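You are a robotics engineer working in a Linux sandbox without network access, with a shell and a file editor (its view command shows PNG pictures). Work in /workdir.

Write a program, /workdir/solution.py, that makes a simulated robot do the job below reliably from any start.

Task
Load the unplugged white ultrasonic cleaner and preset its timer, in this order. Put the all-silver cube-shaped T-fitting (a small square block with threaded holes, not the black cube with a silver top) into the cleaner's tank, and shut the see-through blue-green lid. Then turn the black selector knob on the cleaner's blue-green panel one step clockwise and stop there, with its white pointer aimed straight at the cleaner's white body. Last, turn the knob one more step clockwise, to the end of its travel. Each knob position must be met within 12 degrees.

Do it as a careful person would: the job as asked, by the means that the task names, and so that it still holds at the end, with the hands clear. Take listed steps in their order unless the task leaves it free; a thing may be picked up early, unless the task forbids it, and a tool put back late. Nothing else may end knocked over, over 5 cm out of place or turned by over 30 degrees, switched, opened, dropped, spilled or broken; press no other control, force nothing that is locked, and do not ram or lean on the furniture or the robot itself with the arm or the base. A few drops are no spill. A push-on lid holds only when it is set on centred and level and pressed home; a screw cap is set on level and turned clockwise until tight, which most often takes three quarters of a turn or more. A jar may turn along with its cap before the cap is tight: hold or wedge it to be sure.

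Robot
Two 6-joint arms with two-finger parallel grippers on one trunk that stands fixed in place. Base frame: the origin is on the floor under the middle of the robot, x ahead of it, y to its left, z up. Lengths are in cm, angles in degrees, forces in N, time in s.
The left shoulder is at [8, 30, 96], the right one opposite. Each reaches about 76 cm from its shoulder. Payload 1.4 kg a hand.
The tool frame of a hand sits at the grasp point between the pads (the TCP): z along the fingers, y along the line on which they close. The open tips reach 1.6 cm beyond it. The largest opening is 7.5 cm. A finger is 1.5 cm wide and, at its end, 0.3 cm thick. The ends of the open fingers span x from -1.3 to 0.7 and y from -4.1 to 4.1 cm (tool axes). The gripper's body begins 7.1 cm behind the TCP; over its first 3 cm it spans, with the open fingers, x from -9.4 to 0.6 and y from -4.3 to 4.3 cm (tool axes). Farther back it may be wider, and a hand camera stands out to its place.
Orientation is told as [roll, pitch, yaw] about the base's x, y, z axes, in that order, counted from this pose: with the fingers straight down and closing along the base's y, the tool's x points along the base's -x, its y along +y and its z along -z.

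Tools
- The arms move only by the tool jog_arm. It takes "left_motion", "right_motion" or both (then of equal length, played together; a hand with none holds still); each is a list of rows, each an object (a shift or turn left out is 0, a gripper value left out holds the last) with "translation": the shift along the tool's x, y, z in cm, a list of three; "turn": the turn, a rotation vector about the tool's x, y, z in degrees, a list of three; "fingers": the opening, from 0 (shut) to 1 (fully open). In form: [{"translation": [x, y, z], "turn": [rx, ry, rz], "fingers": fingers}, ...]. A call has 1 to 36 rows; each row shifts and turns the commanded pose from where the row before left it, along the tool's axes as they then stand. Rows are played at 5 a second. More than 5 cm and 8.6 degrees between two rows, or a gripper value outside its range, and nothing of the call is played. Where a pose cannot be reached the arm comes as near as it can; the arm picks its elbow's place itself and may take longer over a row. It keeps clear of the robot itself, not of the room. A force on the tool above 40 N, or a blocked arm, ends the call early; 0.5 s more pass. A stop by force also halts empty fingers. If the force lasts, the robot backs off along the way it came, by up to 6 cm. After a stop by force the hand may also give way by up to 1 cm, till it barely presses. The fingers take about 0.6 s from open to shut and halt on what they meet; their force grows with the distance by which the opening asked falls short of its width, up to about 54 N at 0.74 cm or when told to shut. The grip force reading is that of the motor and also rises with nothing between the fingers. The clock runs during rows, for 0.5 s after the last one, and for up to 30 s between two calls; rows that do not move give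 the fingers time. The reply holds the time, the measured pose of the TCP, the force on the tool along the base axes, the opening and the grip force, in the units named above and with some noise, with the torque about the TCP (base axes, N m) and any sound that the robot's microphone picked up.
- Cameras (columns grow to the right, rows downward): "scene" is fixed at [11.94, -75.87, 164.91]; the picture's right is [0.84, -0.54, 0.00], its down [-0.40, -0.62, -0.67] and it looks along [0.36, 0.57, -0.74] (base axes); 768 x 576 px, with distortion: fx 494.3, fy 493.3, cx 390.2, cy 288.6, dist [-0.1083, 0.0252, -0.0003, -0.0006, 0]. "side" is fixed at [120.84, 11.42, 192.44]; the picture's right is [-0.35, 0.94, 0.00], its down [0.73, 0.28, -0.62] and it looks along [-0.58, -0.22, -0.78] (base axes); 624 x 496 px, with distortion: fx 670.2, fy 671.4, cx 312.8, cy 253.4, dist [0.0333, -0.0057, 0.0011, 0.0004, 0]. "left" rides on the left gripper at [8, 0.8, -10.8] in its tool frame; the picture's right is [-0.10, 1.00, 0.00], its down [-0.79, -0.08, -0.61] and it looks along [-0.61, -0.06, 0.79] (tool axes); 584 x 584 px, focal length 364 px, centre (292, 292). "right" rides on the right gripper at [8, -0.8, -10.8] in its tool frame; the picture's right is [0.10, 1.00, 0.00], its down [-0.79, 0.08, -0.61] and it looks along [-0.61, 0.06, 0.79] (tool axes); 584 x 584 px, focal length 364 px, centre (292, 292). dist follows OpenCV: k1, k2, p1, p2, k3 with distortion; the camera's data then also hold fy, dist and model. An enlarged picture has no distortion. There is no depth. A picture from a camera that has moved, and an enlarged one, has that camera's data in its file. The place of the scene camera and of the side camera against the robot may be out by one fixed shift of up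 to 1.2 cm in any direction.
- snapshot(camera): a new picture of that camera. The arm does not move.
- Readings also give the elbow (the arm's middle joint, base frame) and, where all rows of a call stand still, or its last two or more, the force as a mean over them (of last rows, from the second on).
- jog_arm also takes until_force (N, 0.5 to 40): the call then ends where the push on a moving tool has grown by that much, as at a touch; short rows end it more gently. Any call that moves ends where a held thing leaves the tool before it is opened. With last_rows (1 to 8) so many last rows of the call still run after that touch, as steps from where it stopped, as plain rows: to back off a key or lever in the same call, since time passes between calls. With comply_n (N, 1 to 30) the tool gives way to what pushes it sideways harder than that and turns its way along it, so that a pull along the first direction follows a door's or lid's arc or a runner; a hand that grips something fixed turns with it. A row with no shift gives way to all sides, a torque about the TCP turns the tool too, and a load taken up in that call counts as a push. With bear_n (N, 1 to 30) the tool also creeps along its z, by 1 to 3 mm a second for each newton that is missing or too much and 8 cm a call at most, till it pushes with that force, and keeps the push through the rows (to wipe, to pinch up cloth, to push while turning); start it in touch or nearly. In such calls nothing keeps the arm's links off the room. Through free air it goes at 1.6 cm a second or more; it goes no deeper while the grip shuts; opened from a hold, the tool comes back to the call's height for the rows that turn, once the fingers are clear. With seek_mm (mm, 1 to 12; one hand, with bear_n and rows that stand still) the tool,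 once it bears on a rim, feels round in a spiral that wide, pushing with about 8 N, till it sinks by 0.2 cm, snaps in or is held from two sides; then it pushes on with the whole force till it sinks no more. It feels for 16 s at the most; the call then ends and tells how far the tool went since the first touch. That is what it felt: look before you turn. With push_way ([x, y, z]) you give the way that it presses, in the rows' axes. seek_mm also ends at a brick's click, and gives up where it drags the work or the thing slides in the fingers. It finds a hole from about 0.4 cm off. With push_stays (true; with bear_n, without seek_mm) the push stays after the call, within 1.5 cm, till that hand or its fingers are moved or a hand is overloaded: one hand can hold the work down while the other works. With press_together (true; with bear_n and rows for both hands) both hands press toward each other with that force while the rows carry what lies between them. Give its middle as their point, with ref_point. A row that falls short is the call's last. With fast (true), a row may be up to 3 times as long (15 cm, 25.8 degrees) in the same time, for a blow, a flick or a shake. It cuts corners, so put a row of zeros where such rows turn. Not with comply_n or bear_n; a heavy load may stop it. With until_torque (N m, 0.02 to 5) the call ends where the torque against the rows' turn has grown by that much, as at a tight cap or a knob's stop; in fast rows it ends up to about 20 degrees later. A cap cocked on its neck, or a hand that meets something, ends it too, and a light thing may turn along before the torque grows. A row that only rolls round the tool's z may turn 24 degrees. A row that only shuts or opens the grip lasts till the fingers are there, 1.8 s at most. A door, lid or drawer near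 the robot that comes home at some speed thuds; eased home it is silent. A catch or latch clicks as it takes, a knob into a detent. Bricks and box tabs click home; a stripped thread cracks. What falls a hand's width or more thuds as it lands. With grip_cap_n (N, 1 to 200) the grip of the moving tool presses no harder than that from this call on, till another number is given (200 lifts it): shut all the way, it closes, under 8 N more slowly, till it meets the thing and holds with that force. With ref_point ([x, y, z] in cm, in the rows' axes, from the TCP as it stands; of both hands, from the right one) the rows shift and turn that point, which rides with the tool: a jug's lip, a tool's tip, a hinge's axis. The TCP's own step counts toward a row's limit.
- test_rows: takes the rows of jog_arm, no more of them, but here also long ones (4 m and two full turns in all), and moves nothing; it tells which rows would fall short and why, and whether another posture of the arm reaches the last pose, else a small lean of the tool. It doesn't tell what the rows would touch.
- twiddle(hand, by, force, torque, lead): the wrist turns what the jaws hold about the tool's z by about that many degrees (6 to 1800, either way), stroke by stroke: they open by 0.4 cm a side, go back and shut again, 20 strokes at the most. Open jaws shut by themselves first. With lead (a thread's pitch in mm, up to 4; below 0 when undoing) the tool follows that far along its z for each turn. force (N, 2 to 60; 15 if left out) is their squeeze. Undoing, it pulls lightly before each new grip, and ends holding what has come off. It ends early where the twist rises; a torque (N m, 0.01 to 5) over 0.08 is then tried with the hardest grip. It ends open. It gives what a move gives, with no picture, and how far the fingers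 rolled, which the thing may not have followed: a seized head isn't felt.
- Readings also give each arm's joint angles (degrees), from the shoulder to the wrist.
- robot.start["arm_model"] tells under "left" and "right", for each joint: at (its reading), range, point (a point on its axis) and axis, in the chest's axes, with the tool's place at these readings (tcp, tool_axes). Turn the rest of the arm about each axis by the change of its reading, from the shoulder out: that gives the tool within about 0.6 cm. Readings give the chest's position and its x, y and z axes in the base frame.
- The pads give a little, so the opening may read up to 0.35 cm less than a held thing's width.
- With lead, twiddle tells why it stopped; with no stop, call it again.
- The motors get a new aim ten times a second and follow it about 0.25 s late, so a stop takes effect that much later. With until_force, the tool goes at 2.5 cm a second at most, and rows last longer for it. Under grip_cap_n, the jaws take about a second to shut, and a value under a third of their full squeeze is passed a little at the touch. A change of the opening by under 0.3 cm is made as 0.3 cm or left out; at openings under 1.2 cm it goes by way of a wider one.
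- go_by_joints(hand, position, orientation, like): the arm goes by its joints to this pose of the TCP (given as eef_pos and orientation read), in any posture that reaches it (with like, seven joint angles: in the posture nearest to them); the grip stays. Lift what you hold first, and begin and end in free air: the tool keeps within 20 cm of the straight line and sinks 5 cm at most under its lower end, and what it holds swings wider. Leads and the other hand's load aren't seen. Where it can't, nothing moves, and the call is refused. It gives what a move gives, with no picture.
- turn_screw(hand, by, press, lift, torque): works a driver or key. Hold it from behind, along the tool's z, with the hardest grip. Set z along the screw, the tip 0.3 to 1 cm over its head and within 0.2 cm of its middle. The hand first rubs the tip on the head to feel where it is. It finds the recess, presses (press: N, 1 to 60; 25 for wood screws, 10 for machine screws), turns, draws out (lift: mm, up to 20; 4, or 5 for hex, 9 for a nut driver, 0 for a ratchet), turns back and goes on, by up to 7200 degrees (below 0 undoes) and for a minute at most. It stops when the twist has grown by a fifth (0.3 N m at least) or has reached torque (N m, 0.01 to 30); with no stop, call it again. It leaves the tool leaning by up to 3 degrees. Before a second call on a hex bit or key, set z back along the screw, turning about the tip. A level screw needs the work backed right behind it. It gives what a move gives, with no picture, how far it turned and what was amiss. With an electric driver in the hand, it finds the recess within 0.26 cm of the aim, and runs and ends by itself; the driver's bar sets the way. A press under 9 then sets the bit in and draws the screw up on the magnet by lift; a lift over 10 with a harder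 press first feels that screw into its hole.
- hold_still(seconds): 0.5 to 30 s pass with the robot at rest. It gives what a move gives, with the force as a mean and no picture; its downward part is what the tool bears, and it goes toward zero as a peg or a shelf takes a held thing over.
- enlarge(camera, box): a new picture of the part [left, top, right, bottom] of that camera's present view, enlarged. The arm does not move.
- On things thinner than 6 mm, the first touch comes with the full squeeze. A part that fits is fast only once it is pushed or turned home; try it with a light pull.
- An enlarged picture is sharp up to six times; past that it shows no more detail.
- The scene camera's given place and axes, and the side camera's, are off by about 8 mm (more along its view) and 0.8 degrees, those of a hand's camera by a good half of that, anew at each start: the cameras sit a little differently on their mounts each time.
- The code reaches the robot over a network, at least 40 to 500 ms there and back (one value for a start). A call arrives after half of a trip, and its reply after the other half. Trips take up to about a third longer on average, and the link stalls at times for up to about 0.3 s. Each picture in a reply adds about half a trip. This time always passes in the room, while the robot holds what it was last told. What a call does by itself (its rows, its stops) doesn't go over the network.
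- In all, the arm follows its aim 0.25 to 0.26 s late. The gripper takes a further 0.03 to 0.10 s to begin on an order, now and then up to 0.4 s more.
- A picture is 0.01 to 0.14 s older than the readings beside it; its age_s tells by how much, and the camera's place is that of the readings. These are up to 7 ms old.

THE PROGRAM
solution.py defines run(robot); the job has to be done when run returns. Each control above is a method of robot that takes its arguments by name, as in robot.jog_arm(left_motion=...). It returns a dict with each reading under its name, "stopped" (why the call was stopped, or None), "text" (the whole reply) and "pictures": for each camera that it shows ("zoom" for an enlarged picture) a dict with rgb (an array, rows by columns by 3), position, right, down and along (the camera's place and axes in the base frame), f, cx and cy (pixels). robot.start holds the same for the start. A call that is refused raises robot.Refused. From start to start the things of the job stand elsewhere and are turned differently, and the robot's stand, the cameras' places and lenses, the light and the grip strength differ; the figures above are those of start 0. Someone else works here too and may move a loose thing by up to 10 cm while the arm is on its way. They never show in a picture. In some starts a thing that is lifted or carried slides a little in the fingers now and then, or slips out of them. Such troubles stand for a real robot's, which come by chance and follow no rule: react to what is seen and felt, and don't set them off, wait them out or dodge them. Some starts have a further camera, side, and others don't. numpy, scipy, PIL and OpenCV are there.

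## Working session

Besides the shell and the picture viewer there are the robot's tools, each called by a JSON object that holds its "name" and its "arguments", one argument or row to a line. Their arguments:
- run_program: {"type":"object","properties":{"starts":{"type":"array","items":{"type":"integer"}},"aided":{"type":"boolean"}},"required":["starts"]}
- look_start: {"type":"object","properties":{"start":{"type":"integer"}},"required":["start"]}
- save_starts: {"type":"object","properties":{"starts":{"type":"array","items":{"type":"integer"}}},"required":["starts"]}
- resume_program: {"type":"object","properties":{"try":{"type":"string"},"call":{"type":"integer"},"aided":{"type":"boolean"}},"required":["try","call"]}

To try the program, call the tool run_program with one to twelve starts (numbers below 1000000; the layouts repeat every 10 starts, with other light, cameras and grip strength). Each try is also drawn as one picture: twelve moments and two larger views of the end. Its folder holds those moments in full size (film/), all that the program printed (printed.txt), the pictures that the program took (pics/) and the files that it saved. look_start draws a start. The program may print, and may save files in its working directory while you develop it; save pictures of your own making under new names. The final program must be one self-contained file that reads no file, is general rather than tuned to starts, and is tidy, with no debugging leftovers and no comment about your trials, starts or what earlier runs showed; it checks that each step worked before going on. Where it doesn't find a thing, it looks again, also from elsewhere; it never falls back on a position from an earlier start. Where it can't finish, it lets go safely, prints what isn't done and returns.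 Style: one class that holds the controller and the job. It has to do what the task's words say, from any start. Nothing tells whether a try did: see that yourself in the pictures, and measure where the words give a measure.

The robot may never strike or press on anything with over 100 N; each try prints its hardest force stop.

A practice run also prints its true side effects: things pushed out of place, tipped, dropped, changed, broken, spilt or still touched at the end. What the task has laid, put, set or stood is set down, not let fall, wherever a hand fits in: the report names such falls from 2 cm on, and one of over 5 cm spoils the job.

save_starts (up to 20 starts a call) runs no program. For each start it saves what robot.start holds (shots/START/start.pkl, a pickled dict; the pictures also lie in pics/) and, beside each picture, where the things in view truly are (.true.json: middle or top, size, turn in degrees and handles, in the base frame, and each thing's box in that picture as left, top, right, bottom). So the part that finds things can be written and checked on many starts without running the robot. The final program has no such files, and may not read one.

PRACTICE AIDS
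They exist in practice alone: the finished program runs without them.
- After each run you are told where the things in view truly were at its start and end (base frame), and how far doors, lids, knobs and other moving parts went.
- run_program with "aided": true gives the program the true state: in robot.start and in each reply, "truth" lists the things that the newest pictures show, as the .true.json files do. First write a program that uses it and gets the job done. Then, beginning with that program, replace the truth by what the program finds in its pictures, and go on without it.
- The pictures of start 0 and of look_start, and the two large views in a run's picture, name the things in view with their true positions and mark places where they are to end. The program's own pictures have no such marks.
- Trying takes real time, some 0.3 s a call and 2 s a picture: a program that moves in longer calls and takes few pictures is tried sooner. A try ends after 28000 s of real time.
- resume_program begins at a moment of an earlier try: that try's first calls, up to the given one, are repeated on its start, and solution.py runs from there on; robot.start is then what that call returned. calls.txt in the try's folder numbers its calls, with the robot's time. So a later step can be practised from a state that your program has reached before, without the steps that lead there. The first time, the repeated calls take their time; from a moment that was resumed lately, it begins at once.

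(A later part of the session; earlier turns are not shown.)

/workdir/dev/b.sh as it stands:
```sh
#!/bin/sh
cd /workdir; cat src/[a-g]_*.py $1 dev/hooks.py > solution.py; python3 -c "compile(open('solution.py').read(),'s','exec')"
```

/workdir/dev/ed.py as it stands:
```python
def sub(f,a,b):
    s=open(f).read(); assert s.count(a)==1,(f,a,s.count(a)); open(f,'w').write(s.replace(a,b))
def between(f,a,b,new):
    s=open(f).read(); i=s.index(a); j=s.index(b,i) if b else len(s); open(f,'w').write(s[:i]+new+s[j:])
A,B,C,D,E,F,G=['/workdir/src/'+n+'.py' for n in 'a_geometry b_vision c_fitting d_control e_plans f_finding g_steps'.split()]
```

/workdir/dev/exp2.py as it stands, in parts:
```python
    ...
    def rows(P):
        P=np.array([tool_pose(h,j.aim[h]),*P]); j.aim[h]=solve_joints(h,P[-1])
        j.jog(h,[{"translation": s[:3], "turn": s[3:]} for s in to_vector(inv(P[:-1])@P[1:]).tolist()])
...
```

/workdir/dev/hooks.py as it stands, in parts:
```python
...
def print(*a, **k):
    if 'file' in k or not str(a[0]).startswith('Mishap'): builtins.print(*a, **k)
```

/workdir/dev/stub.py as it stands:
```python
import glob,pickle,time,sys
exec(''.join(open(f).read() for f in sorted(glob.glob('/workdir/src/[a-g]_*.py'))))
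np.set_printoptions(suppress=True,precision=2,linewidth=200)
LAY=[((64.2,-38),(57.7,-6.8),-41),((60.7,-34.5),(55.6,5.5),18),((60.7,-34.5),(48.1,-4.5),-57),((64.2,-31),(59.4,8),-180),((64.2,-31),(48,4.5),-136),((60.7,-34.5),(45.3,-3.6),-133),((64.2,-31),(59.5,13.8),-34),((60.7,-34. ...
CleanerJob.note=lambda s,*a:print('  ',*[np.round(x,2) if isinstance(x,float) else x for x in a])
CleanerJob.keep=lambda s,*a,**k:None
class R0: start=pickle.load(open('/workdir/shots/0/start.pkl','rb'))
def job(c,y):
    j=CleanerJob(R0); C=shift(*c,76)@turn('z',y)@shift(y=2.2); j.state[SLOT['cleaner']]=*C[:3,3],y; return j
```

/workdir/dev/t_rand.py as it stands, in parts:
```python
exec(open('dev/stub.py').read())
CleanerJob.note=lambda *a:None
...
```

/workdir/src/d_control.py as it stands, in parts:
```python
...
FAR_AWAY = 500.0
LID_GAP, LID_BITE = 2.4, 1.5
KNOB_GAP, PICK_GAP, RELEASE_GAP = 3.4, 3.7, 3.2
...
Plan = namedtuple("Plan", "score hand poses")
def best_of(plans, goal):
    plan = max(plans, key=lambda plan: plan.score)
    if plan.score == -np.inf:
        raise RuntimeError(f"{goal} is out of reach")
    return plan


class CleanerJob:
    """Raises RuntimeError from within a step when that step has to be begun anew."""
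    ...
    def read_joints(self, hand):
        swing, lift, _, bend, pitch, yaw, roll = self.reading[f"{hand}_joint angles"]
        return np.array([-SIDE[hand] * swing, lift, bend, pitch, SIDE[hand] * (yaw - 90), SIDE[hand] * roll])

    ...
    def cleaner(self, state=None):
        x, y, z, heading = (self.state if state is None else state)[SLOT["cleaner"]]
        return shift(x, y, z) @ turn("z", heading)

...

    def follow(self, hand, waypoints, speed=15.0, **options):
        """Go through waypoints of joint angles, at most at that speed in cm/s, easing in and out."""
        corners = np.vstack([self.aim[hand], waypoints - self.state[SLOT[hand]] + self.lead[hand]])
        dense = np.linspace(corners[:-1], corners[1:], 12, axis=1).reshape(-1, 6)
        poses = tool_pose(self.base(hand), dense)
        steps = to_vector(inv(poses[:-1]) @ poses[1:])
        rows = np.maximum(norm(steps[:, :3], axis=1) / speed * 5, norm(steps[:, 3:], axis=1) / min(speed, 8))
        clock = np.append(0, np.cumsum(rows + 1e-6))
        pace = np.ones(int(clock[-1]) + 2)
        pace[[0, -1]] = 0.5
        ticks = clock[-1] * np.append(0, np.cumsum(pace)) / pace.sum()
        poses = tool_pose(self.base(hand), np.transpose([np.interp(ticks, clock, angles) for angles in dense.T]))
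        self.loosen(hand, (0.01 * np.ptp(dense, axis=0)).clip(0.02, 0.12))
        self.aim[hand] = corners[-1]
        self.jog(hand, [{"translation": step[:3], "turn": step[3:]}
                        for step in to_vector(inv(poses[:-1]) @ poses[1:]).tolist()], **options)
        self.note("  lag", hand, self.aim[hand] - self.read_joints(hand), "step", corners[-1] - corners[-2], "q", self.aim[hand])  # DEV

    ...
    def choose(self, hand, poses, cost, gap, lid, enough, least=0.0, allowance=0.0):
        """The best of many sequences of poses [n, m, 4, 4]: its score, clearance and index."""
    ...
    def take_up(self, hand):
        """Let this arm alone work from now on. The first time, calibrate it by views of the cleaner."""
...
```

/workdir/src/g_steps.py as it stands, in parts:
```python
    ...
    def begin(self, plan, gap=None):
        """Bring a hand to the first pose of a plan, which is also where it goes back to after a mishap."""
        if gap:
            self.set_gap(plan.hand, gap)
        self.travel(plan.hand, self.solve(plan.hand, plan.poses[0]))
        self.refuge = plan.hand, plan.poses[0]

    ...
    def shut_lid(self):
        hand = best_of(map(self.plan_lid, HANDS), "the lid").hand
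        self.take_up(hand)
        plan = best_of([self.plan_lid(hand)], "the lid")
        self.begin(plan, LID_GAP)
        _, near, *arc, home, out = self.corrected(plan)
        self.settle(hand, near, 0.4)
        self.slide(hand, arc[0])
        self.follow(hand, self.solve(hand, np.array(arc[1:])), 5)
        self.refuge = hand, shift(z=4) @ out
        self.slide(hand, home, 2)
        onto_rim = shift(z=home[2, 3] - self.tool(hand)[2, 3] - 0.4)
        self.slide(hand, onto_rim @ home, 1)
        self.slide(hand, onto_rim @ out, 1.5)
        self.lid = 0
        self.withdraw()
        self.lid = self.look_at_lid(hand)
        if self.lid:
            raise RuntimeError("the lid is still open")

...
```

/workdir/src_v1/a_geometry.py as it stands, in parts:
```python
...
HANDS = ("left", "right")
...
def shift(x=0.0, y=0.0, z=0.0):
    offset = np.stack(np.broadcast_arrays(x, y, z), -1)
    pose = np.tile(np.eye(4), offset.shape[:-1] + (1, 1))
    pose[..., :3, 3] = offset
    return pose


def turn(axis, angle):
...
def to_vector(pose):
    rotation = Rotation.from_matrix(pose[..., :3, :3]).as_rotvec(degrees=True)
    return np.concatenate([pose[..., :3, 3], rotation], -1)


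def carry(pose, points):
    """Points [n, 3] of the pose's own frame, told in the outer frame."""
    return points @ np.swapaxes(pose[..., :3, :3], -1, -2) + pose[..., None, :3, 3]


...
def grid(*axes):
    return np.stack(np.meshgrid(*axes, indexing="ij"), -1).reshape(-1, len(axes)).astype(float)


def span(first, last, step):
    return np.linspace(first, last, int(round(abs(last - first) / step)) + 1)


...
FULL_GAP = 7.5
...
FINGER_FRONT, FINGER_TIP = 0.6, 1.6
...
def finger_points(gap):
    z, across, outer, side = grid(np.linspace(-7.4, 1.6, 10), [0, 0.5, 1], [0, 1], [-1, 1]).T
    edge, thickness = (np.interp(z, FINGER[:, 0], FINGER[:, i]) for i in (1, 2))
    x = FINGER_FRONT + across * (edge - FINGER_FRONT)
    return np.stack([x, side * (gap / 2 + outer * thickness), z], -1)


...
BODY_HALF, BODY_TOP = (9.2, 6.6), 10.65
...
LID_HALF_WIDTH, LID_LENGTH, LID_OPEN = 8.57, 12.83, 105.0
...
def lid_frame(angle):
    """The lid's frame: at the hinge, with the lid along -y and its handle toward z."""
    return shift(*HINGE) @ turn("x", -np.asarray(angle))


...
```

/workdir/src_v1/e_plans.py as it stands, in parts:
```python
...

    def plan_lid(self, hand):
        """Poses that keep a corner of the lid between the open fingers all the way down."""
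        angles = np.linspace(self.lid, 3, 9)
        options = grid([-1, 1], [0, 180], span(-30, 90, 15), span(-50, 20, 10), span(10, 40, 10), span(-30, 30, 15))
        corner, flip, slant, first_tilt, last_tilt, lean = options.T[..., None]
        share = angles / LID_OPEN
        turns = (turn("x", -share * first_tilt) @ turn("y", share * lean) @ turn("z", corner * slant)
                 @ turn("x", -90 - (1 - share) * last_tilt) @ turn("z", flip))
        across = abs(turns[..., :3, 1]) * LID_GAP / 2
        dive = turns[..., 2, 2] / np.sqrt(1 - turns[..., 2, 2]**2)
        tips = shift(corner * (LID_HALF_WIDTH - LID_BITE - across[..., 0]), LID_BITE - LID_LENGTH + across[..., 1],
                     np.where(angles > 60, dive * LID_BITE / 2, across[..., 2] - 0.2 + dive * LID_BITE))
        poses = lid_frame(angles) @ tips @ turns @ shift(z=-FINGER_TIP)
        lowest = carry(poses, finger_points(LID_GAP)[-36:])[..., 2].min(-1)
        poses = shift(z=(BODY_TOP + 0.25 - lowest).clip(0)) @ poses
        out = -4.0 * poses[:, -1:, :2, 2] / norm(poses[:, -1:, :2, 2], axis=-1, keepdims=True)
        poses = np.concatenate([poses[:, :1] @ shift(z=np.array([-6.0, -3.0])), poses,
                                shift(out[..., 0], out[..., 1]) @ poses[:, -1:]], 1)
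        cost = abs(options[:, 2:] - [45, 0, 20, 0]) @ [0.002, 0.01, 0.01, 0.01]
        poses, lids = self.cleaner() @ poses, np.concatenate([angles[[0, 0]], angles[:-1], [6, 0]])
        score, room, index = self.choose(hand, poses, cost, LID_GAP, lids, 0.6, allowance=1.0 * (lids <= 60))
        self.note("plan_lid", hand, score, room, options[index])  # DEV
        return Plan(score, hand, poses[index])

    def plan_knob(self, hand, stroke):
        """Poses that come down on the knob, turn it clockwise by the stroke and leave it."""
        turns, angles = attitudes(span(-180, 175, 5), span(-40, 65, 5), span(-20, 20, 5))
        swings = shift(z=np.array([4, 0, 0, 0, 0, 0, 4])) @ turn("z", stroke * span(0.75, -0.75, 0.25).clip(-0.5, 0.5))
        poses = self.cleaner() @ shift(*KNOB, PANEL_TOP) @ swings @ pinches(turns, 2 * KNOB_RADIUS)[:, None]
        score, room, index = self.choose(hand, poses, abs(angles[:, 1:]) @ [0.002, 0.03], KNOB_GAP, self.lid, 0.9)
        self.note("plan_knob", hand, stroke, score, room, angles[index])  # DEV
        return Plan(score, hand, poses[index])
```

```bash
cd /workdir && cat > dev/t_lid.py <<'E'
src=open('dev/stub.py').read()
import sys
G0="grid([-1, 1], [0, 180], span(-30, 90, 15), span(-50, 20, 10), span(10, 40, 10), span(-30, 30, 15))"
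V={'base':G0,
 'wide':"grid([-1, 1], [0, 180], span(-30, 90, 15), span(-70, 20, 15), span(10, 40, 10), span(-60, 60, 20))",
 'tilt':"grid([-1, 1], [0, 180], span(-30, 90, 15), span(-50, 50, 10), span(10, 40, 10), span(-30, 30, 15))"}
for nm,g in V.items():
    exec(src.replace("open(f).read()","open(f).read().replace(G0,g)"))
    last=[]
    CleanerJob.note=lambda s,*a:last.append(a)
    for c in [(57,-7),(59,12),(60,0)]:
      for y in (-100,-90,-75):
        j=job(c,y); last.clear(); t0=time.time(); [j.plan_lid(h) for h in HANDS]; b=max(last,key=lambda a:a[2]); print(nm,c,y,b[1],'%.2f %.2f'%b[2:4],b[4] if b[2]>-9 else '','%.1fs'%(time.time()-t0))
E
python3 dev/t_lid.py
```

```text
base (57, -7) -100 right 0.10 0.51 [  1.   0.  75. -10.  10.  15.] 0.5s
base (57, -7) -90 left -0.55 0.06 [ -1. 180.  75. -30.  10. -15.] 0.4s
base (57, -7) -75 left 0.41 0.95 [ -1. 180.  90.   0.  10.   0.] 0.4s
base (59, 12) -100 right 0.16 0.61 [  1.   0.  90. -10.  10.  15.] 0.4s
base (59, 12) -90 left -inf -inf  0.3s
base (59, 12) -75 left 0.10 0.51 [ -1. 180.  75. -10.  10. -15.] 0.5s
base (60, 0) -100 right -0.13 0.28 [  1.   0.  75. -20.  20.  15.] 0.3s
base (60, 0) -90 left -inf -inf  0.3s
base (60, 0) -75 left 0.26 0.76 [ -1. 180.  90.   0.  10. -15.] 0.3s
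wide (57, -7) -100 right -0.06 0.40 [  1.   0.  75. -10.  10.  20.] 0.4s
wide (57, -7) -90 left -0.52 0.09 [ -1. 180.  75. -25.  10. -20.] 0.5s
wide (57, -7) -75 left 0.36 0.86 [ -1. 180.  90.   5.  10.   0.] 0.6s
wide (59, 12) -100 right 0.15 0.59 [ 1.  0. 90.  5. 10. 20.] 0.5s
wide (59, 12) -90 left -inf -inf  0.5s
wide (59, 12) -75 left -0.06 0.40 [ -1. 180.  75. -10.  10. -20.] 0.4s
wide (60, 0) -100 right -0.42 0.09 [  1.   0.  75. -25.  20.  20.] 0.4s
wide (60, 0) -90 left -inf -inf  0.4s
wide (60, 0) -75 left 0.15 0.59 [ -1. 180.  90.   5.  10. -20.] 0.4s
tilt (57, -7) -100 right 0.10 0.51 [  1.   0.  75. -10.  10.  15.] 0.4s
tilt (57, -7) -90 left -0.55 0.06 [ -1. 180.  75. -30.  10. -15.] 0.3s
tilt (57, -7) -75 left 0.41 0.95 [ -1. 180.  90.   0.  10.   0.] 0.4s
tilt (59, 12) -100 right 0.16 0.61 [  1.   0.  90. -10.  10.  15.] 0.4s
tilt (59, 12) -90 left -inf -inf  0.4s
tilt (59, 12) -75 left 0.10 0.51 [ -1. 180.  75. -10.  10. -15.] 0.4s
tilt (60, 0) -100 right -0.13 0.28 [  1.   0.  75. -20.  20.  15.] 0.3s
tilt (60, 0) -90 left -inf -inf  0.3s
tilt (60, 0) -75 left 0.26 0.76 [ -1. 180.  90.   0.  10. -15.] 0.4s
```

```bash
cd /workdir && python3 - <<'E'
exec(open('dev/ed.py').read())
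between(E,'    def plan_lid','    def plan_knob','''    def plan_lid(self, hand):
        """Poses that keep a corner of the lid between the open fingers all the way down."""
        angles = np.linspace(self.lid, 3, 9)[[0, 0, *range(9), 8]]
        backs = np.array([6, 3.5, *[0] * 9, 4])
        options = grid([-1, 1], [0, 180], span(15, 90, 15), span(-50, 20, 10), span(10, 40, 10), span(-45, 45, 15))
        corner, flip, slant, first_tilt, last_tilt, lean = options.T[..., None]
        share = angles / LID_OPEN
        turns = (turn("x", -share * first_tilt) @ turn("y", share * lean) @ turn("z", corner * slant)
                 @ turn("x", -90 - (1 - share) * last_tilt) @ turn("z", flip))
        across = abs(turns[..., :3, 1]) * LID_GAP / 2
        x, y, dive = np.moveaxis(turns[..., :3, 2], -1, 0) / norm(turns[..., :2, 2], axis=-1)
        tips = shift(corner * (LID_HALF_WIDTH - LID_BITE - across[..., 0]) - backs * x,
                     LID_BITE - LID_LENGTH + across[..., 1] - backs * y,
                     np.where(angles > 60, dive * LID_BITE / 2, across[..., 2] - 0.2 + dive * LID_BITE))
        poses = lid_frame(angles) @ tips @ turns @ shift(z=-FINGER_TIP)
        lowest = carry(poses, finger_points(LID_GAP)[-36:])[..., 2].min(-1)
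        poses = self.cleaner() @ shift(z=(BODY_TOP + 0.25 - lowest).clip([0] * 11 + [-1])) @ poses
        cost = abs(options[:, 2:] - [45, 0, 20, 0]) @ [0.002, 0.01, 0.01, 0.01]
        lids = np.append(angles[:-2], [6, 0])
        score, room, index = self.choose(hand, poses, cost, LID_GAP, lids, 0.6, allowance=1.0 * (lids <= 60))
        self.note("plan_lid", hand, score, room, options[index])  # DEV
        return Plan(score, hand, poses[index])

''')
E
cat > dev/t_lid.py <<'E'
exec(open('dev/stub.py').read())
last=[]
CleanerJob.note=lambda s,*a:last.append(a)
for c,y in [(c,y) for c in [(57,-7),(59,12),(60,0),(63,3)] for y in (-90,-82,90)]+[l[1:] for l in LAY]:
        j=job(c,y); last.clear(); P=best_of([j.plan_lid(h) for h in HANDS]+[Plan(-99,0,np.zeros((12,4,4)))],''); b=max(last,key=lambda a:a[2]); print(c,y,b[1],'%.2f %.2f'%b[2:4],*((b[4],carry(P.poses,finger_points(2.4))[-3:,-36:,2].min(-1)-76) if b[2]>-9 else ''))
E
python3 dev/t_lid.py
```

```text
(57, -7) -90 left -0.55 0.06 [ -1. 180.  75. -30.  10. -15.] [13.4  10.94 10.9 ]
(57, -7) -82 left 0.26 0.76 [ -1. 180.  90.   0.  10. -15.] [13.25 10.9  10.9 ]
(57, -7) 90 left -inf -inf
(59, 12) -90 left -inf -inf
(59, 12) -82 left -inf -inf
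(59, 12) 90 left -inf -inf
(60, 0) -90 left -inf -inf
(60, 0) -82 left -0.36 0.20 [ -1. 180.  75. -10.  10. -30.] [13.38 10.93 10.9 ]
(60, 0) 90 left -inf -inf
(63, 3) -90 left -inf -inf
(63, 3) -82 left -inf -inf
(63, 3) 90 left -inf -inf
(57.7, -6.8) -41 left 0.60 0.89 [ -1. 180.  45.   0.  20.   0.] [13.17 10.9  10.9 ]
(55.6, 5.5) 18 right 0.57 0.89 [ -1. 180.  60.   0.  20.   0.] [13.14 10.9  10.9 ]
(48.1, -4.5) -57 left 0.60 0.89 [ -1. 180.  45.   0.  20.   0.] [13.17 10.9  10.9 ]
(59.4, 8) -180 left 0.57 0.89 [ 1.  0. 60.  0. 20.  0.] [13.14 10.9  10.9 ]
(48, 4.5) -136 right 0.60 0.89 [ 1.  0. 45.  0. 20.  0.] [13.17 10.9  10.9 ]
(45.3, -3.6) -133 right 0.60 0.89 [ 1.  0. 45.  0. 20.  0.] [13.17 10.9  10.9 ]
(59.5, 13.8) -34 left 0.60 0.89 [ -1. 180.  45.   0.  20.   0.] [13.17 10.9  10.9 ]
(53.2, -1.1) -111 right 0.54 0.85 [ 1.  0. 75.  0. 20.  0.] [13.11 10.9  10.9 ]
(59.4, 10.9) -49 left 0.57 0.89 [ -1. 180.  60.   0.  20.   0.] [13.14 10.9  10.9 ]
(50.6, 1.9) -118 right 0.57 0.89 [ 1.  0. 60.  0. 20.  0.] [13.14 10.9  10.9 ]
```

```bash
cd /workdir && python3 - <<'E'
exec(open('dev/ed.py').read())
s=open(E).read(); i=s.index('    def plan_lid'); j=s.index('    def plan_knob')
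b=s[i:j].replace('LID_GAP','gap').replace('(self, hand)','(self, hand, gap)').replace('span(15, 90, 15)','span(-15, 90, 15)').replace('span(-45, 45, 15)','span(-30, 30, 15)')
open(E,'w').write(s[:i]+b+s[j:])
sub(D,"LID_GAP, LID_BITE = 2.4, 1.5","LID_GAPS, LID_BITE = (2.4, 4.4), 1.5")
sub(G,'''        hand = best_of(map(self.plan_lid, HANDS), "the lid").hand
        self.take_up(hand)
        plan = best_of([self.plan_lid(hand)], "the lid")
        self.begin(plan, LID_GAP)
''','''        for gap in LID_GAPS:
            plans = [self.plan_lid(hand, gap) for hand in sorted(HANDS, key=self.is_parked)]
            if max(plan.score for plan in plans) > 0.2:
                break
        hand = best_of(plans, "the lid").hand
        self.take_up(hand)
        plan = best_of([self.plan_lid(hand, gap)], "the lid")
        self.begin(plan, gap)
''')
E
sed -i 's/j.plan_lid(h)/j.plan_lid(h,4.4)/; s/+\[l\[1:\] for l in LAY\]//' dev/t_lid.py; python3 dev/t_lid.py
```

```text
(57, -7) -90 left -0.01 0.81 [ -1. 180.  75. -30.  10. -15.] [14.35 11.92 11.88]
(57, -7) -82 left 0.26 0.93 [ -1. 180.  90.   0.  10. -15.] [14.21 11.89 11.89]
(57, -7) 90 left -inf -inf
(59, 12) -90 right -0.17 0.49 [  1.   0.  75. -30.  20.  30.] [14.22 11.84 11.84]
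(59, 12) -82 left -0.23 0.40 [ -1. 180.  60. -30.  20. -30.] [14.23 11.84 11.84]
(59, 12) 90 left -inf -inf
(60, 0) -90 left -0.06 0.72 [ -1. 180.  75. -20.  10. -30.] [14.34 11.92 11.89]
(60, 0) -82 left 0.04 0.83 [ -1. 180.  75. -10.  10. -30.] [14.34 11.91 11.88]
(60, 0) 90 left -inf -inf
(63, 3) -90 right -0.69 0.17 [  1.   0.  75. -40.  10.  30.] [14.3  11.92 11.89]
(63, 3) -82 left -0.06 0.72 [ -1. 180.  75. -20.  10. -30.] [14.34 11.92 11.89]
(63, 3) 90 left -inf -inf
```

```bash
cd /workdir && cat > dev/exp6.py <<'E'

_jog=CleanerJob.jog
def jog(s,hand,rows,**o):
    if s.holder and len(rows)>11 and not hasattr(s,'slipped'):
        s.slipped=1; n=2+int(s.robot.start['pictures']['scene']['rgb'].sum())%int(len(rows)*.45)
        _jog(s,hand,rows[:n]+[{'fingers':.45}]*2+[{'fingers':0}]*2); s.note('INJECT',n,len(rows)); raise RuntimeError('injected slip')
    _jog(s,hand,rows,**o)
CleanerJob.jog=jog
E
dev/b.sh dev/exp6.py
```

```text
(no output)
```

{"name": "run_program", "arguments": {
  "starts": [20,23,24,25,27,28],
  "aided": true
}}

```text
start 20: the program ran to its end; ended at 374 s after 453 calls; force stops 1, the hardest at 40 N; side effects: extender was pushed out of place; angle adapter was pushed out of place; angle adapter was pushed out of place; extender was pushed out of place; tee block was dropped, not set down; tee fitting was let fall 9 cm into its place; picture: runs/014_start20/film.png
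truly, at the start (base frame, cm): tee fitting middle [64.2, -38.0, 77.0], turned -127.0 degrees; ultrasonic cleaner middle [57.7, -6.8, 81.4], turned -41.0 degrees; cleaner lid middle [65.0, 1.4, 93.7], turned to 105.0 degrees (shut 0.0, open 105.0); cleaner timer dial middle [50.3, -9.3, 81.9], turned to -50.0 degrees (shut -50.0, open 50.0); zip bag middle [37.3, -52.3, 76.4], turned -135.0 degrees; zip bag middle [39.5, -50.8, 76.5], turned -135.0 degrees; zip bag middle [43.5, -49.4, 76.6], turned -135.0 degrees; zip bag middle [40.7, -46.6, 76.6], turned -136.0 degrees; zip bag middle [42.2, -50.5, 77.0], turned -139.0 degrees; zip bag middle [45.3, -44.7, 76.4], turned -135.0 degrees; foil pouch middle [49.0, -66.0, 76.9], turned -136.0 degrees; fitting collar middle [51.2, -50.7, 77.6], turned 175.0 degrees; wide compression fitting middle [51.2, -50.7, 77.1], turned 175.0 degrees; foil pouch middle [52.6, -59.3, 77.0], turned -135.0 degrees; fitting collar middle [52.7, -48.4, 77.6], turned 30.0 degrees; fitting collar middle [46.7, -38.6, 77.6], turned -135.0 degrees
truly, at the end (base frame, cm): tee fitting middle [63.3, -17.1, 77.0], turned -158.0 degrees; ultrasonic cleaner middle [58.0, -6.9, 81.4], turned -39.0 degrees; cleaner lid middle [64.9, 1.6, 93.7], turned to 105.0 degrees (shut 0.0, open 105.0); cleaner timer dial middle [50.6, -9.6, 81.9], turned to -50.0 degrees (shut -50.0, open 50.0); fitting collar middle [46.7, -38.6, 77.6], turned -135.0 degrees; zip bag middle [40.7, -46.6, 76.6], turned -136.0 degrees; barbed fitting middle [46.7, -38.6, 77.1], turned -135.0 degrees; zip bag middle [42.2, -50.5, 77.0], turned -139.0 degrees; fitting collar middle [48.1, -36.1, 77.4], turned -63.0 degrees; zip bag middle [45.3, -44.7, 76.4], turned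 -135.0 degrees; zip bag middle [39.5, -50.8, 76.5], turned -135.0 degrees; fitting collar middle [49.8, -37.9, 77.4], turned -35.0 degrees; hose fitting middle [48.1, -36.1, 76.9], turned -63.0 degrees; zip bag middle [43.5, -49.4, 76.6], turned -135.0 degrees; fitting collar middle [50.0, -34.0, 77.4], turned -61.0 degrees; hose fitting middle [49.8, -37.9, 76.9], turned -35.0 degrees
truly, parts that move: cleaner lid turns from 0 (shut) to 105 (open) degrees: 105 at the start, 105 to 105 on the way, 105 at the end; cleaner timer dial turns from -50 (shut) to 50 (open) degrees: -50 at the start, -50 to -50 on the way, -50 at the end; cleaner start button slides from 0 (shut) to 2 (open) mm: -0 at the start, -0 to -0 on the way, -0 at the end; elbow fitting swivel turns from 0 (shut) to 360 (open) degrees: -0 at the start, -0 to -0 on the way, -0 at the end; elbow fitting swivel turns from 0 (shut) to 360 (open) degrees: -0 at the start, -0 to -0 on the way, -0 at the end; elbow fitting swivel turns from 0 (shut) to 360 (open) degrees: -0 at the start, -0 to -0 on the way, -0 at the end; angled fitting swivel turns from 0 (shut) to 360 (open) degrees: 0 at the start, 0 to 0 on the way, 0 at the end; angled fitting swivel turns from 0 (shut) to 360 (open) degrees: 0 at the start, 0 to 0 on the way, 0 at the end
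Not done: putting the fitting into the tank, shutting the lid, turning the knob one step, turning the knob to its end

start 23: the program ran to its end; ended at 686 s after 640 calls; force stops 1, the hardest at 40 N; side effects: extender was pushed out of place; extender was pushed out of place; angle adapter was pushed out of place; bath was pushed out of place; offset adapter was pushed out of place; extender was pushed out of place; picture: runs/014_start23/film.png
truly, at the start (base frame, cm): tee fitting middle [64.2, -31.0, 77.0], turned -127.0 degrees; ultrasonic cleaner middle [59.4, 8.0, 81.5], turned -180.0 degrees; cleaner lid middle [59.4, -3.0, 93.7], turned to 105.0 degrees (shut 0.0, open 105.0); cleaner timer dial middle [63.4, 14.8, 82.0], turned to -50.0 degrees (shut -50.0, open 50.0); fitting collar middle [46.7, -31.6, 77.6], turned -135.0 degrees; barbed fitting middle [46.7, -31.6, 77.1], turned -135.0 degrees; fitting collar middle [48.1, -29.0, 77.4], turned -63.0 degrees; hose fitting middle [48.1, -29.0, 76.9], turned -63.0 degrees; zip bag middle [45.3, -37.7, 76.4], turned -135.0 degrees; fitting collar middle [49.8, -30.8, 77.4], turned -35.0 degrees; zip bag middle [40.7, -39.5, 76.6], turned -136.0 degrees; fitting collar middle [50.0, -27.0, 77.4], turned -61.0 degrees; hose fitting middle [49.8, -30.8, 76.9], turned -35.0 degrees; zip bag middle [42.2, -43.5, 77.0], turned -139.0 degrees; hose fitting middle [50.0, -27.0, 76.9], turned -61.0 degrees; fitting collar middle [51.6, -28.7, 77.4], turned -33.0 degrees
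truly, at the end (base frame, cm): tee fitting middle [41.2, -8.7, 77.0], turned 41.0 degrees; ultrasonic cleaner middle [60.5, 2.5, 81.5], turned -165.0 degrees; cleaner lid middle [63.2, -8.1, 93.7], turned to 105.0 degrees (shut 0.0, open 105.0); cleaner timer dial middle [62.7, 10.1, 82.0], turned to -50.0 degrees (shut -50.0, open 50.0); zip bag middle [40.7, -39.5, 76.6], turned -136.0 degrees; zip bag middle [42.2, -43.5, 77.0], turned -139.0 degrees; zip bag middle [39.5, -43.7, 76.5], turned -135.0 degrees; zip bag middle [43.5, -42.3, 76.6], turned -135.0 degrees; zip bag middle [37.3, -45.2, 76.4], turned -135.0 degrees; zip bag middle [45.3, -37.7, 76.4], turned -135.0 degrees; fitting collar middle [46.5, -32.0, 77.6], turned -138.0 degrees; barbed fitting middle [46.5, -32.0, 77.1], turned -138.0 degrees; fitting collar middle [47.7, -30.2, 77.4], turned -34.0 degrees; hose fitting middle [47.7, -30.2, 76.9], turned -34.0 degrees; fitting collar middle [49.9, -31.0, 77.4], turned -31.0 degrees; fitting collar middle [51.2, -43.6, 77.6], turned 175.0 degrees
truly, parts that move: cleaner lid turns from 0 (shut) to 105 (open) degrees: 105 at the start, 105 to 105 on the way, 105 at the end; cleaner timer dial turns from -50 (shut) to 50 (open) degrees: -50 at the start, -50 to -50 on the way, -50 at the end; cleaner start button slides from 0 (shut) to 2 (open) mm: -0 at the start, -0 to -0 on the way, -0 at the end; elbow fitting swivel turns from 0 (shut) to 360 (open) degrees: -0 at the start, -0 to -0 on the way, -0 at the end; elbow fitting swivel turns from 0 (shut) to 360 (open) degrees: -0 at the start, -0 to -0 on the way, -0 at the end; elbow fitting swivel turns from 0 (shut) to 360 (open) degrees: -0 at the start, -0 to -0 on the way, -0 at the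 end; angled fitting swivel turns from 0 (shut) to 360 (open) degrees: 0 at the start, 0 to 0 on the way, 0 at the end; angled fitting swivel turns from 0 (shut) to 360 (open) degrees: 0 at the start, 0 to 0 on the way, 0 at the end
Not done: putting the fitting into the tank, shutting the lid, turning the knob one step, turning the knob to its end

start 24: the program ran to its end; ended at 214 s after 138 calls; force stops 1, the hardest at 40 N; side effects: nickel compression tipped; smoked compression tipped; smoked compression tipped; black compression tipped; black compression tipped; wide compression tipped; picture: runs/014_start24/film.png
truly, at the start (base frame, cm): tee fitting middle [64.2, -31.0, 77.0], turned -127.0 degrees; ultrasonic cleaner middle [48.0, 4.5, 81.4], turned -136.0 degrees; cleaner lid middle [55.6, -3.4, 93.7], turned to 105.0 degrees (shut 0.0, open 105.0); cleaner timer dial middle [46.1, 12.1, 81.9], turned to -50.0 degrees (shut -50.0, open 50.0); fitting collar middle [46.7, -31.6, 77.6], turned -135.0 degrees; barbed fitting middle [46.7, -31.6, 77.1], turned -135.0 degrees; fitting collar middle [48.1, -29.0, 77.4], turned -63.0 degrees; hose fitting middle [48.1, -29.0, 76.9], turned -63.0 degrees; zip bag middle [45.3, -37.7, 76.4], turned -135.0 degrees; zip bag middle [40.7, -39.5, 76.6], turned -136.0 degrees; fitting collar middle [49.8, -30.8, 77.4], turned -35.0 degrees; fitting collar middle [50.0, -27.0, 77.4], turned -61.0 degrees; hose fitting middle [49.8, -30.8, 76.9], turned -35.0 degrees; zip bag middle [42.2, -43.5, 77.0], turned -139.0 degrees; hose fitting middle [50.0, -27.0, 76.9], turned -61.0 degrees; fitting collar middle [51.6, -28.7, 77.4], turned -33.0 degrees
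truly, at the end (base frame, cm): tee fitting middle [51.2, 4.1, 82.2], turned -125.0 degrees; ultrasonic cleaner middle [48.0, 4.5, 81.4], turned -136.0 degrees; cleaner lid middle [49.5, 2.9, 87.3], turned to -0.0 degrees (shut 0.0, open 105.0); cleaner timer dial middle [46.1, 12.1, 81.9], turned to 49.8 degrees (shut -50.0, open 50.0); zip bag middle [39.8, -39.0, 76.6], turned -160.0 degrees; zip bag middle [37.3, -43.6, 76.5], turned -135.0 degrees; zip bag middle [40.2, -42.6, 76.9], turned -166.0 degrees; zip bag middle [41.0, -42.6, 76.6], turned -149.0 degrees; fitting collar middle [42.6, -45.8, 77.6], turned 177.0 degrees; zip bag middle [36.3, -45.2, 76.4], turned -129.0 degrees; zip bag middle [45.3, -37.7, 76.3], turned -135.0 degrees; wide compression fitting middle [42.6, -45.8, 77.1], turned 177.0 degrees; fitting collar middle [46.7, -31.6, 77.6], turned -135.0 degrees; fitting collar middle [48.2, -37.6, 77.3], turned -54.0 degrees; barbed fitting middle [46.7, -31.6, 77.1], turned -135.0 degrees; wide compression fitting middle [48.7, -37.2, 77.3], turned -54.0 degrees
truly, parts that move: cleaner lid turns from 0 (shut) to 105 (open) degrees: 105 at the start, -0 to 105 on the way, -0 at the end; cleaner timer dial turns from -50 (shut) to 50 (open) degrees: -50 at the start, -50 to 50 on the way, 49.8 at the end; cleaner start button slides from 0 (shut) to 2 (open) mm: -0 at the start, -0 to -0 on the way, -0 at the end; elbow fitting swivel turns from 0 (shut) to 360 (open) degrees: -0 at the start, -0 to -0 on the way, -0 at the end; elbow fitting swivel turns from 0 (shut) to 360 (open) degrees: -0 at the start, -0 to -0 on the way, -0 at the end; elbow fitting swivel turns from 0 (shut) to 360 (open) degrees: -0 at the start, -0 to -0 on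 the way, -0 at the end; elbow fitting swivel turns from 0 (shut) to 360 (open) degrees: -0 at the start, -0 to -0 on the way, -0 at the end; angled fitting swivel turns from 0 (shut) to 360 (open) degrees: 0 at the start, 0 to 0 on the way, 0 at the end
The fitting is in the tank, the lid is shut and the timer is set.

start 25: the program ran to its end; ended at 366 s after 280 calls; force stops 0; side effects: extender tipped; extender was pushed out of place; tee block was dropped, not set down; tee fitting was let fall 20 cm into its place; picture: runs/014_start25/film.png
truly, at the start (base frame, cm): tee fitting middle [60.7, -34.5, 77.0], turned -127.0 degrees; ultrasonic cleaner middle [45.3, -3.6, 81.4], turned -133.0 degrees; cleaner lid middle [53.4, -11.0, 93.7], turned to 105.0 degrees (shut 0.0, open 105.0); cleaner timer dial middle [43.1, 4.0, 81.9], turned to -50.0 degrees (shut -50.0, open 50.0); zip bag middle [33.8, -48.7, 76.4], turned -135.0 degrees; zip bag middle [35.9, -47.3, 76.5], turned -135.0 degrees; zip bag middle [40.0, -45.9, 76.6], turned -135.0 degrees; zip bag middle [37.1, -43.0, 76.6], turned -136.0 degrees; zip bag middle [38.7, -47.0, 77.0], turned -139.0 degrees; foil pouch middle [45.5, -62.5, 76.9], turned -136.0 degrees; zip bag middle [41.8, -41.2, 76.4], turned -135.0 degrees; foil pouch middle [49.1, -55.8, 77.0], turned -135.0 degrees; fitting collar middle [47.7, -47.1, 77.6], turned 175.0 degrees; wide compression fitting middle [47.7, -47.1, 77.1], turned 175.0 degrees; foil pouch middle [51.0, -63.1, 77.0], turned -136.0 degrees; foil pouch middle [54.3, -55.0, 78.1], turned -134.0 degrees
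truly, at the end (base frame, cm): tee fitting middle [55.4, -18.1, 77.4], turned 115.0 degrees; ultrasonic cleaner middle [45.3, -3.6, 81.4], turned -133.0 degrees; cleaner lid middle [53.4, -11.0, 93.7], turned to 105.0 degrees (shut 0.0, open 105.0); cleaner timer dial middle [43.1, 4.0, 81.9], turned to -50.0 degrees (shut -50.0, open 50.0)
truly, parts that move: cleaner lid turns from 0 (shut) to 105 (open) degrees: 105 at the start, 105 to 105 on the way, 105 at the end; cleaner timer dial turns from -50 (shut) to 50 (open) degrees: -50 at the start, -50 to -50 on the way, -50 at the end; cleaner start button slides from 0 (shut) to 2 (open) mm: -0 at the start, -0 to -0 on the way, -0 at the end; elbow fitting swivel turns from 0 (shut) to 360 (open) degrees: -0 at the start, -0 to -0 on the way, -0 at the end; elbow fitting swivel turns from 0 (shut) to 360 (open) degrees: -0 at the start, -0 to -0 on the way, -0 at the end; elbow fitting swivel turns from 0 (shut) to 360 (open) degrees: -0 at the start, -0 to -0 on the way, -0 at the end; angled fitting swivel turns from 0 (shut) to 360 (open) degrees: 0 at the start, 0 to 0 on the way, 0 at the end; angled fitting swivel turns from 0 (shut) to 360 (open) degrees: 0 at the start, 0 to 0 on the way, 0 at the end
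Not done: putting the fitting into the tank, shutting the lid, turning the knob one step, turning the knob to its end

start 27: the program ran to its end; ended at 153 s after 120 calls; force stops 0; side effects: tee block was dropped, not set down; tee fitting was let fall 12 cm into its place; picture: runs/014_start27/film.png
truly, at the start (base frame, cm): tee fitting middle [60.7, -34.5, 77.0], turned -127.0 degrees; ultrasonic cleaner middle [53.2, -1.1, 81.4], turned -111.0 degrees; cleaner lid middle [63.4, -5.1, 93.7], turned to 105.0 degrees (shut 0.0, open 105.0); cleaner timer dial middle [48.3, 5.1, 81.9], turned to -50.0 degrees (shut -50.0, open 50.0); zip bag middle [33.8, -48.7, 76.4], turned -135.0 degrees; zip bag middle [35.9, -47.3, 76.5], turned -135.0 degrees; zip bag middle [40.0, -45.9, 76.6], turned -135.0 degrees; zip bag middle [38.7, -47.0, 77.0], turned -139.0 degrees; zip bag middle [37.1, -43.0, 76.6], turned -136.0 degrees; foil pouch middle [45.5, -62.5, 76.9], turned -136.0 degrees; zip bag middle [41.8, -41.2, 76.4], turned -135.0 degrees; fitting collar middle [47.7, -47.1, 77.6], turned 175.0 degrees; foil pouch middle [49.1, -55.8, 77.0], turned -135.0 degrees; wide compression fitting middle [47.7, -47.1, 77.1], turned 175.0 degrees; fitting collar middle [49.2, -44.9, 77.6], turned 30.0 degrees; foil pouch middle [51.0, -63.1, 77.0], turned -136.0 degrees
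truly, at the end (base frame, cm): tee fitting middle [54.2, -20.4, 77.0], turned -159.0 degrees; ultrasonic cleaner middle [53.2, -1.1, 81.4], turned -111.0 degrees; cleaner lid middle [63.4, -5.1, 93.7], turned to 105.0 degrees (shut 0.0, open 105.0); cleaner timer dial middle [48.3, 5.1, 81.9], turned to -50.0 degrees (shut -50.0, open 50.0); fitting collar middle [48.2, -29.0, 77.4], turned 29.0 degrees; fitting collar middle [49.8, -30.7, 77.4], turned 76.0 degrees; fitting collar middle [46.5, -30.5, 77.4], turned -61.0 degrees; extender fitting middle [53.5, -26.1, 77.0], turned -118.0 degrees; fitting collar middle [48.1, -32.3, 77.4], turned -33.0 degrees; hose fitting middle [48.2, -29.0, 76.9], turned 29.0 degrees; extender fitting middle [54.8, -25.0, 77.0], turned -96.0 degrees; hose fitting middle [49.8, -30.7, 76.9], turned 76.0 degrees; fitting collar middle [44.6, -32.5, 77.4], turned -63.0 degrees; hose fitting middle [46.5, -30.5, 76.9], turned -61.0 degrees; extender fitting middle [55.9, -23.6, 77.0], turned -108.0 degrees; hose fitting middle [48.1, -32.3, 76.9], turned -33.0 degrees
truly, parts that move: cleaner lid turns from 0 (shut) to 105 (open) degrees: 105 at the start, 105 to 105 on the way, 105 at the end; cleaner timer dial turns from -50 (shut) to 50 (open) degrees: -50 at the start, -50 to -50 on the way, -50 at the end; cleaner start button slides from 0 (shut) to 2 (open) mm: -0 at the start, -0 to -0 on the way, -0 at the end; elbow fitting swivel turns from 0 (shut) to 360 (open) degrees: -0 at the start, -0 to -0 on the way, -0 at the end; elbow fitting swivel turns from 0 (shut) to 360 (open) degrees: -0 at the start, -0 to -0 on the way, -0 at the end; elbow fitting swivel turns from 0 (shut) to 360 (open) degrees: -0 at the start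, -0 to -0 on the way, -0 at the end; angled fitting swivel turns from 0 (shut) to 360 (open) degrees: 0 at the start, 0 to 0 on the way, 0 at the end; angled fitting swivel turns from 0 (shut) to 360 (open) degrees: 0 at the start, 0 to 0 on the way, 0 at the end
Not done: putting the fitting into the tank, shutting the lid, turning the knob one step, turning the knob to its end

start 28: the program ran to its end; ended at 488 s after 345 calls; force stops 1, the hardest at 50 N; side effects: offset adapter was pushed out of place; picture: runs/014_start28/film.png
truly, at the start (base frame, cm): tee fitting middle [67.8, -27.4, 77.0], turned -127.0 degrees; ultrasonic cleaner middle [59.4, 10.9, 81.4], turned -49.0 degrees; cleaner lid middle [67.7, 18.1, 93.7], turned to 105.0 degrees (shut 0.0, open 105.0); cleaner timer dial middle [51.7, 9.4, 81.9], turned to -50.0 degrees (shut -50.0, open 50.0); zip bag middle [44.2, -36.0, 76.6], turned -136.0 degrees; zip bag middle [45.8, -39.9, 77.0], turned -139.0 degrees; zip bag middle [43.0, -40.2, 76.5], turned -135.0 degrees; zip bag middle [48.9, -34.1, 76.4], turned -135.0 degrees; fitting collar middle [50.2, -28.0, 77.6], turned -135.0 degrees; barbed fitting middle [50.2, -28.0, 77.1], turned -135.0 degrees; zip bag middle [47.1, -38.8, 76.6], turned -135.0 degrees; fitting collar middle [51.6, -25.5, 77.4], turned -63.0 degrees; zip bag middle [40.9, -41.6, 76.4], turned -135.0 degrees; hose fitting middle [51.6, -25.5, 76.9], turned -63.0 degrees; fitting collar middle [53.3, -27.2, 77.4], turned -35.0 degrees; hose fitting middle [53.3, -27.2, 76.9], turned -35.0 degrees
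truly, at the end (base frame, cm): tee fitting middle [48.7, -8.5, 77.2], turned 29.0 degrees; ultrasonic cleaner middle [59.4, 10.9, 81.4], turned -49.0 degrees; cleaner lid middle [67.7, 18.1, 93.7], turned to 105.0 degrees (shut 0.0, open 105.0); cleaner timer dial middle [51.7, 9.4, 81.9], turned to -50.0 degrees (shut -50.0, open 50.0); zip bag middle [43.0, -40.2, 76.5], turned -135.0 degrees; zip bag middle [44.2, -36.0, 76.6], turned -136.0 degrees; zip bag middle [40.9, -41.6, 76.4], turned -135.0 degrees; zip bag middle [45.8, -39.9, 77.0], turned -139.0 degrees; zip bag middle [47.1, -38.8, 76.6], turned -135.0 degrees; zip bag middle [48.9, -34.1, 76.4], turned -135.0 degrees; fitting collar middle [50.2, -28.0, 77.6], turned -135.0 degrees; barbed fitting middle [50.2, -28.0, 77.1], turned -135.0 degrees; fitting collar middle [54.8, -40.1, 77.6], turned 175.0 degrees; fitting collar middle [51.6, -25.5, 77.4], turned -63.0 degrees; wide compression fitting middle [54.8, -40.1, 77.1], turned 175.0 degrees; fitting collar middle [56.2, -37.8, 77.6], turned 30.0 degrees
truly, parts that move: cleaner lid turns from 0 (shut) to 105 (open) degrees: 105 at the start, 105 to 105 on the way, 105 at the end; cleaner timer dial turns from -50 (shut) to 50 (open) degrees: -50 at the start, -50 to -50 on the way, -50 at the end; cleaner start button slides from 0 (shut) to 2 (open) mm: -0 at the start, -0 to -0 on the way, -0 at the end; elbow fitting swivel turns from 0 (shut) to 360 (open) degrees: -0 at the start, -0 to -0 on the way, -0 at the end; elbow fitting swivel turns from 0 (shut) to 360 (open) degrees: -0 at the start, -0 to -0 on the way, -0 at the end; elbow fitting swivel turns from 0 (shut) to 360 (open) degrees: -0 at the start, -0 to -0 on the way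, -0 at the end; angled fitting swivel turns from 0 (shut) to 360 (open) degrees: 0 at the start, 0 to 0 on the way, 0 at the end; angled fitting swivel turns from 0 (shut) to 360 (open) degrees: 0 at the start, 0 to 0 on the way, 0 at the end
Not done: putting the fitting into the tank, shutting the lid, turning the knob one step, turning the knob to its end
```

```bash
cd /workdir && for s in 20 24 27; do grep -A40 INJECT runs/014_start$s/log.txt | grep -e INJECT -e " lag " -e MISHAP | head -4 | cut -c1-75; done; echo normal; cat runs/013_*/log.txt | grep " lag " | sed 's/.*lag [a-z]* \[\([^]]*\)\].*/\1/' | python3 -c "
import sys,numpy as np
a=np.loadtxt(sys.stdin); print(abs(a).max(0),a.mean(0).round(2))"
```

```text
   INJECT 8 17
   MISHAP injected slip
     lag right [  -6.73   -9.35   26.51   -2.2    -7.11 -138.86] step [0. 7
     lag right [   3.56   -2.14   20.36  -36.14    0.06 -112.38] step [0. 0
   INJECT 2 24
   MISHAP injected slip
     lag right [ 14.26 -15.74  17.24   6.02 -28.53  24.01] step [0. 0. 0. 0
     lag right [  7.17  -2.1  -22.94  17.39  -2.27  39.08] step [0. 0. 0. 0
   INJECT 7 17
   MISHAP injected slip
     lag right [  -9.69  -10.63   32.12   -4.7     7.85 -122.27] step [0. 0
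     lag right [  5.02  27.29 -30.35  18.85   8.16 -14.3 ] step [0. 0. 0. 0
normal
[1.01 2.16 2.46 1.68 1.46 1.32] [-0.03  0.17  0.1  -0.26 -0.03 -0.05]
```

```bash
cd /workdir && python3 - <<'E'
exec(open('dev/ed.py').read())
between(D,'    def jog','    def follow','''    def jog(self, hand, rows, aim, **options):
        """Play rows that end at these joint readings, and see that the arm got there."""
        for first in range(0, len(rows), 36):
            self.reading = self.robot.jog_arm(**{f"{hand}_motion": rows[first:first + 36]}, **options)
            self.aim[hand] = self.read_joints(hand)
            if self.reading["stopped"]:
                raise RuntimeError(f"the {hand} arm was stopped ({self.reading['stopped']})")
        if abs(aim - self.read_joints(hand)).max() > 7:
            raise RuntimeError(f"the {hand} arm did not get where it was sent")
        self.aim[hand] = aim

    def set_gap(self, hand, gap, **options):
        self.jog(hand, [{"fingers": min(gap / FULL_GAP, 1.0)}] * 2, self.aim[hand], **options)

''')
sub(D,'''        self.aim[hand] = corners[-1]
        self.jog(hand, [{"translation": step[:3], "turn": step[3:]}
                        for step in to_vector(inv(poses[:-1]) @ poses[1:]).tolist()], **options)
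''','''        steps = to_vector(inv(poses[:-1]) @ poses[1:]).tolist()
        self.jog(hand, [{"translation": step[:3], "turn": step[3:]} for step in steps], corners[-1])
''')
sub(D,"def follow(self, hand, waypoints, speed=15.0, **options):","def follow(self, hand, waypoints, speed=15.0):")
E
cat > dev/exp6.py <<'E'

_jog=CleanerJob.jog
def jog(s,hand,rows,aim,**o):
    if s.holder and len(rows)>11 and not hasattr(s,'slipped'):
        s.slipped=1; n=2+int(s.robot.start['pictures']['scene']['rgb'].sum())%int(len(rows)*.45)
        s.reading=s.robot.jog_arm(**{hand+'_motion':rows[:n]+[{'fingers':.45}]*2+[{'fingers':0}]*2}); s.aim[hand]=s.read_joints(hand); s.note('INJECT',n,len(rows)); raise RuntimeError('injected slip')
    _jog(s,hand,rows,aim,**o)
CleanerJob.jog=jog
E
dev/b.sh dev/exp6.py; rm -rf runs/014_*/kept.pkl runs/014_*/pics
```

```text
(no output)
```

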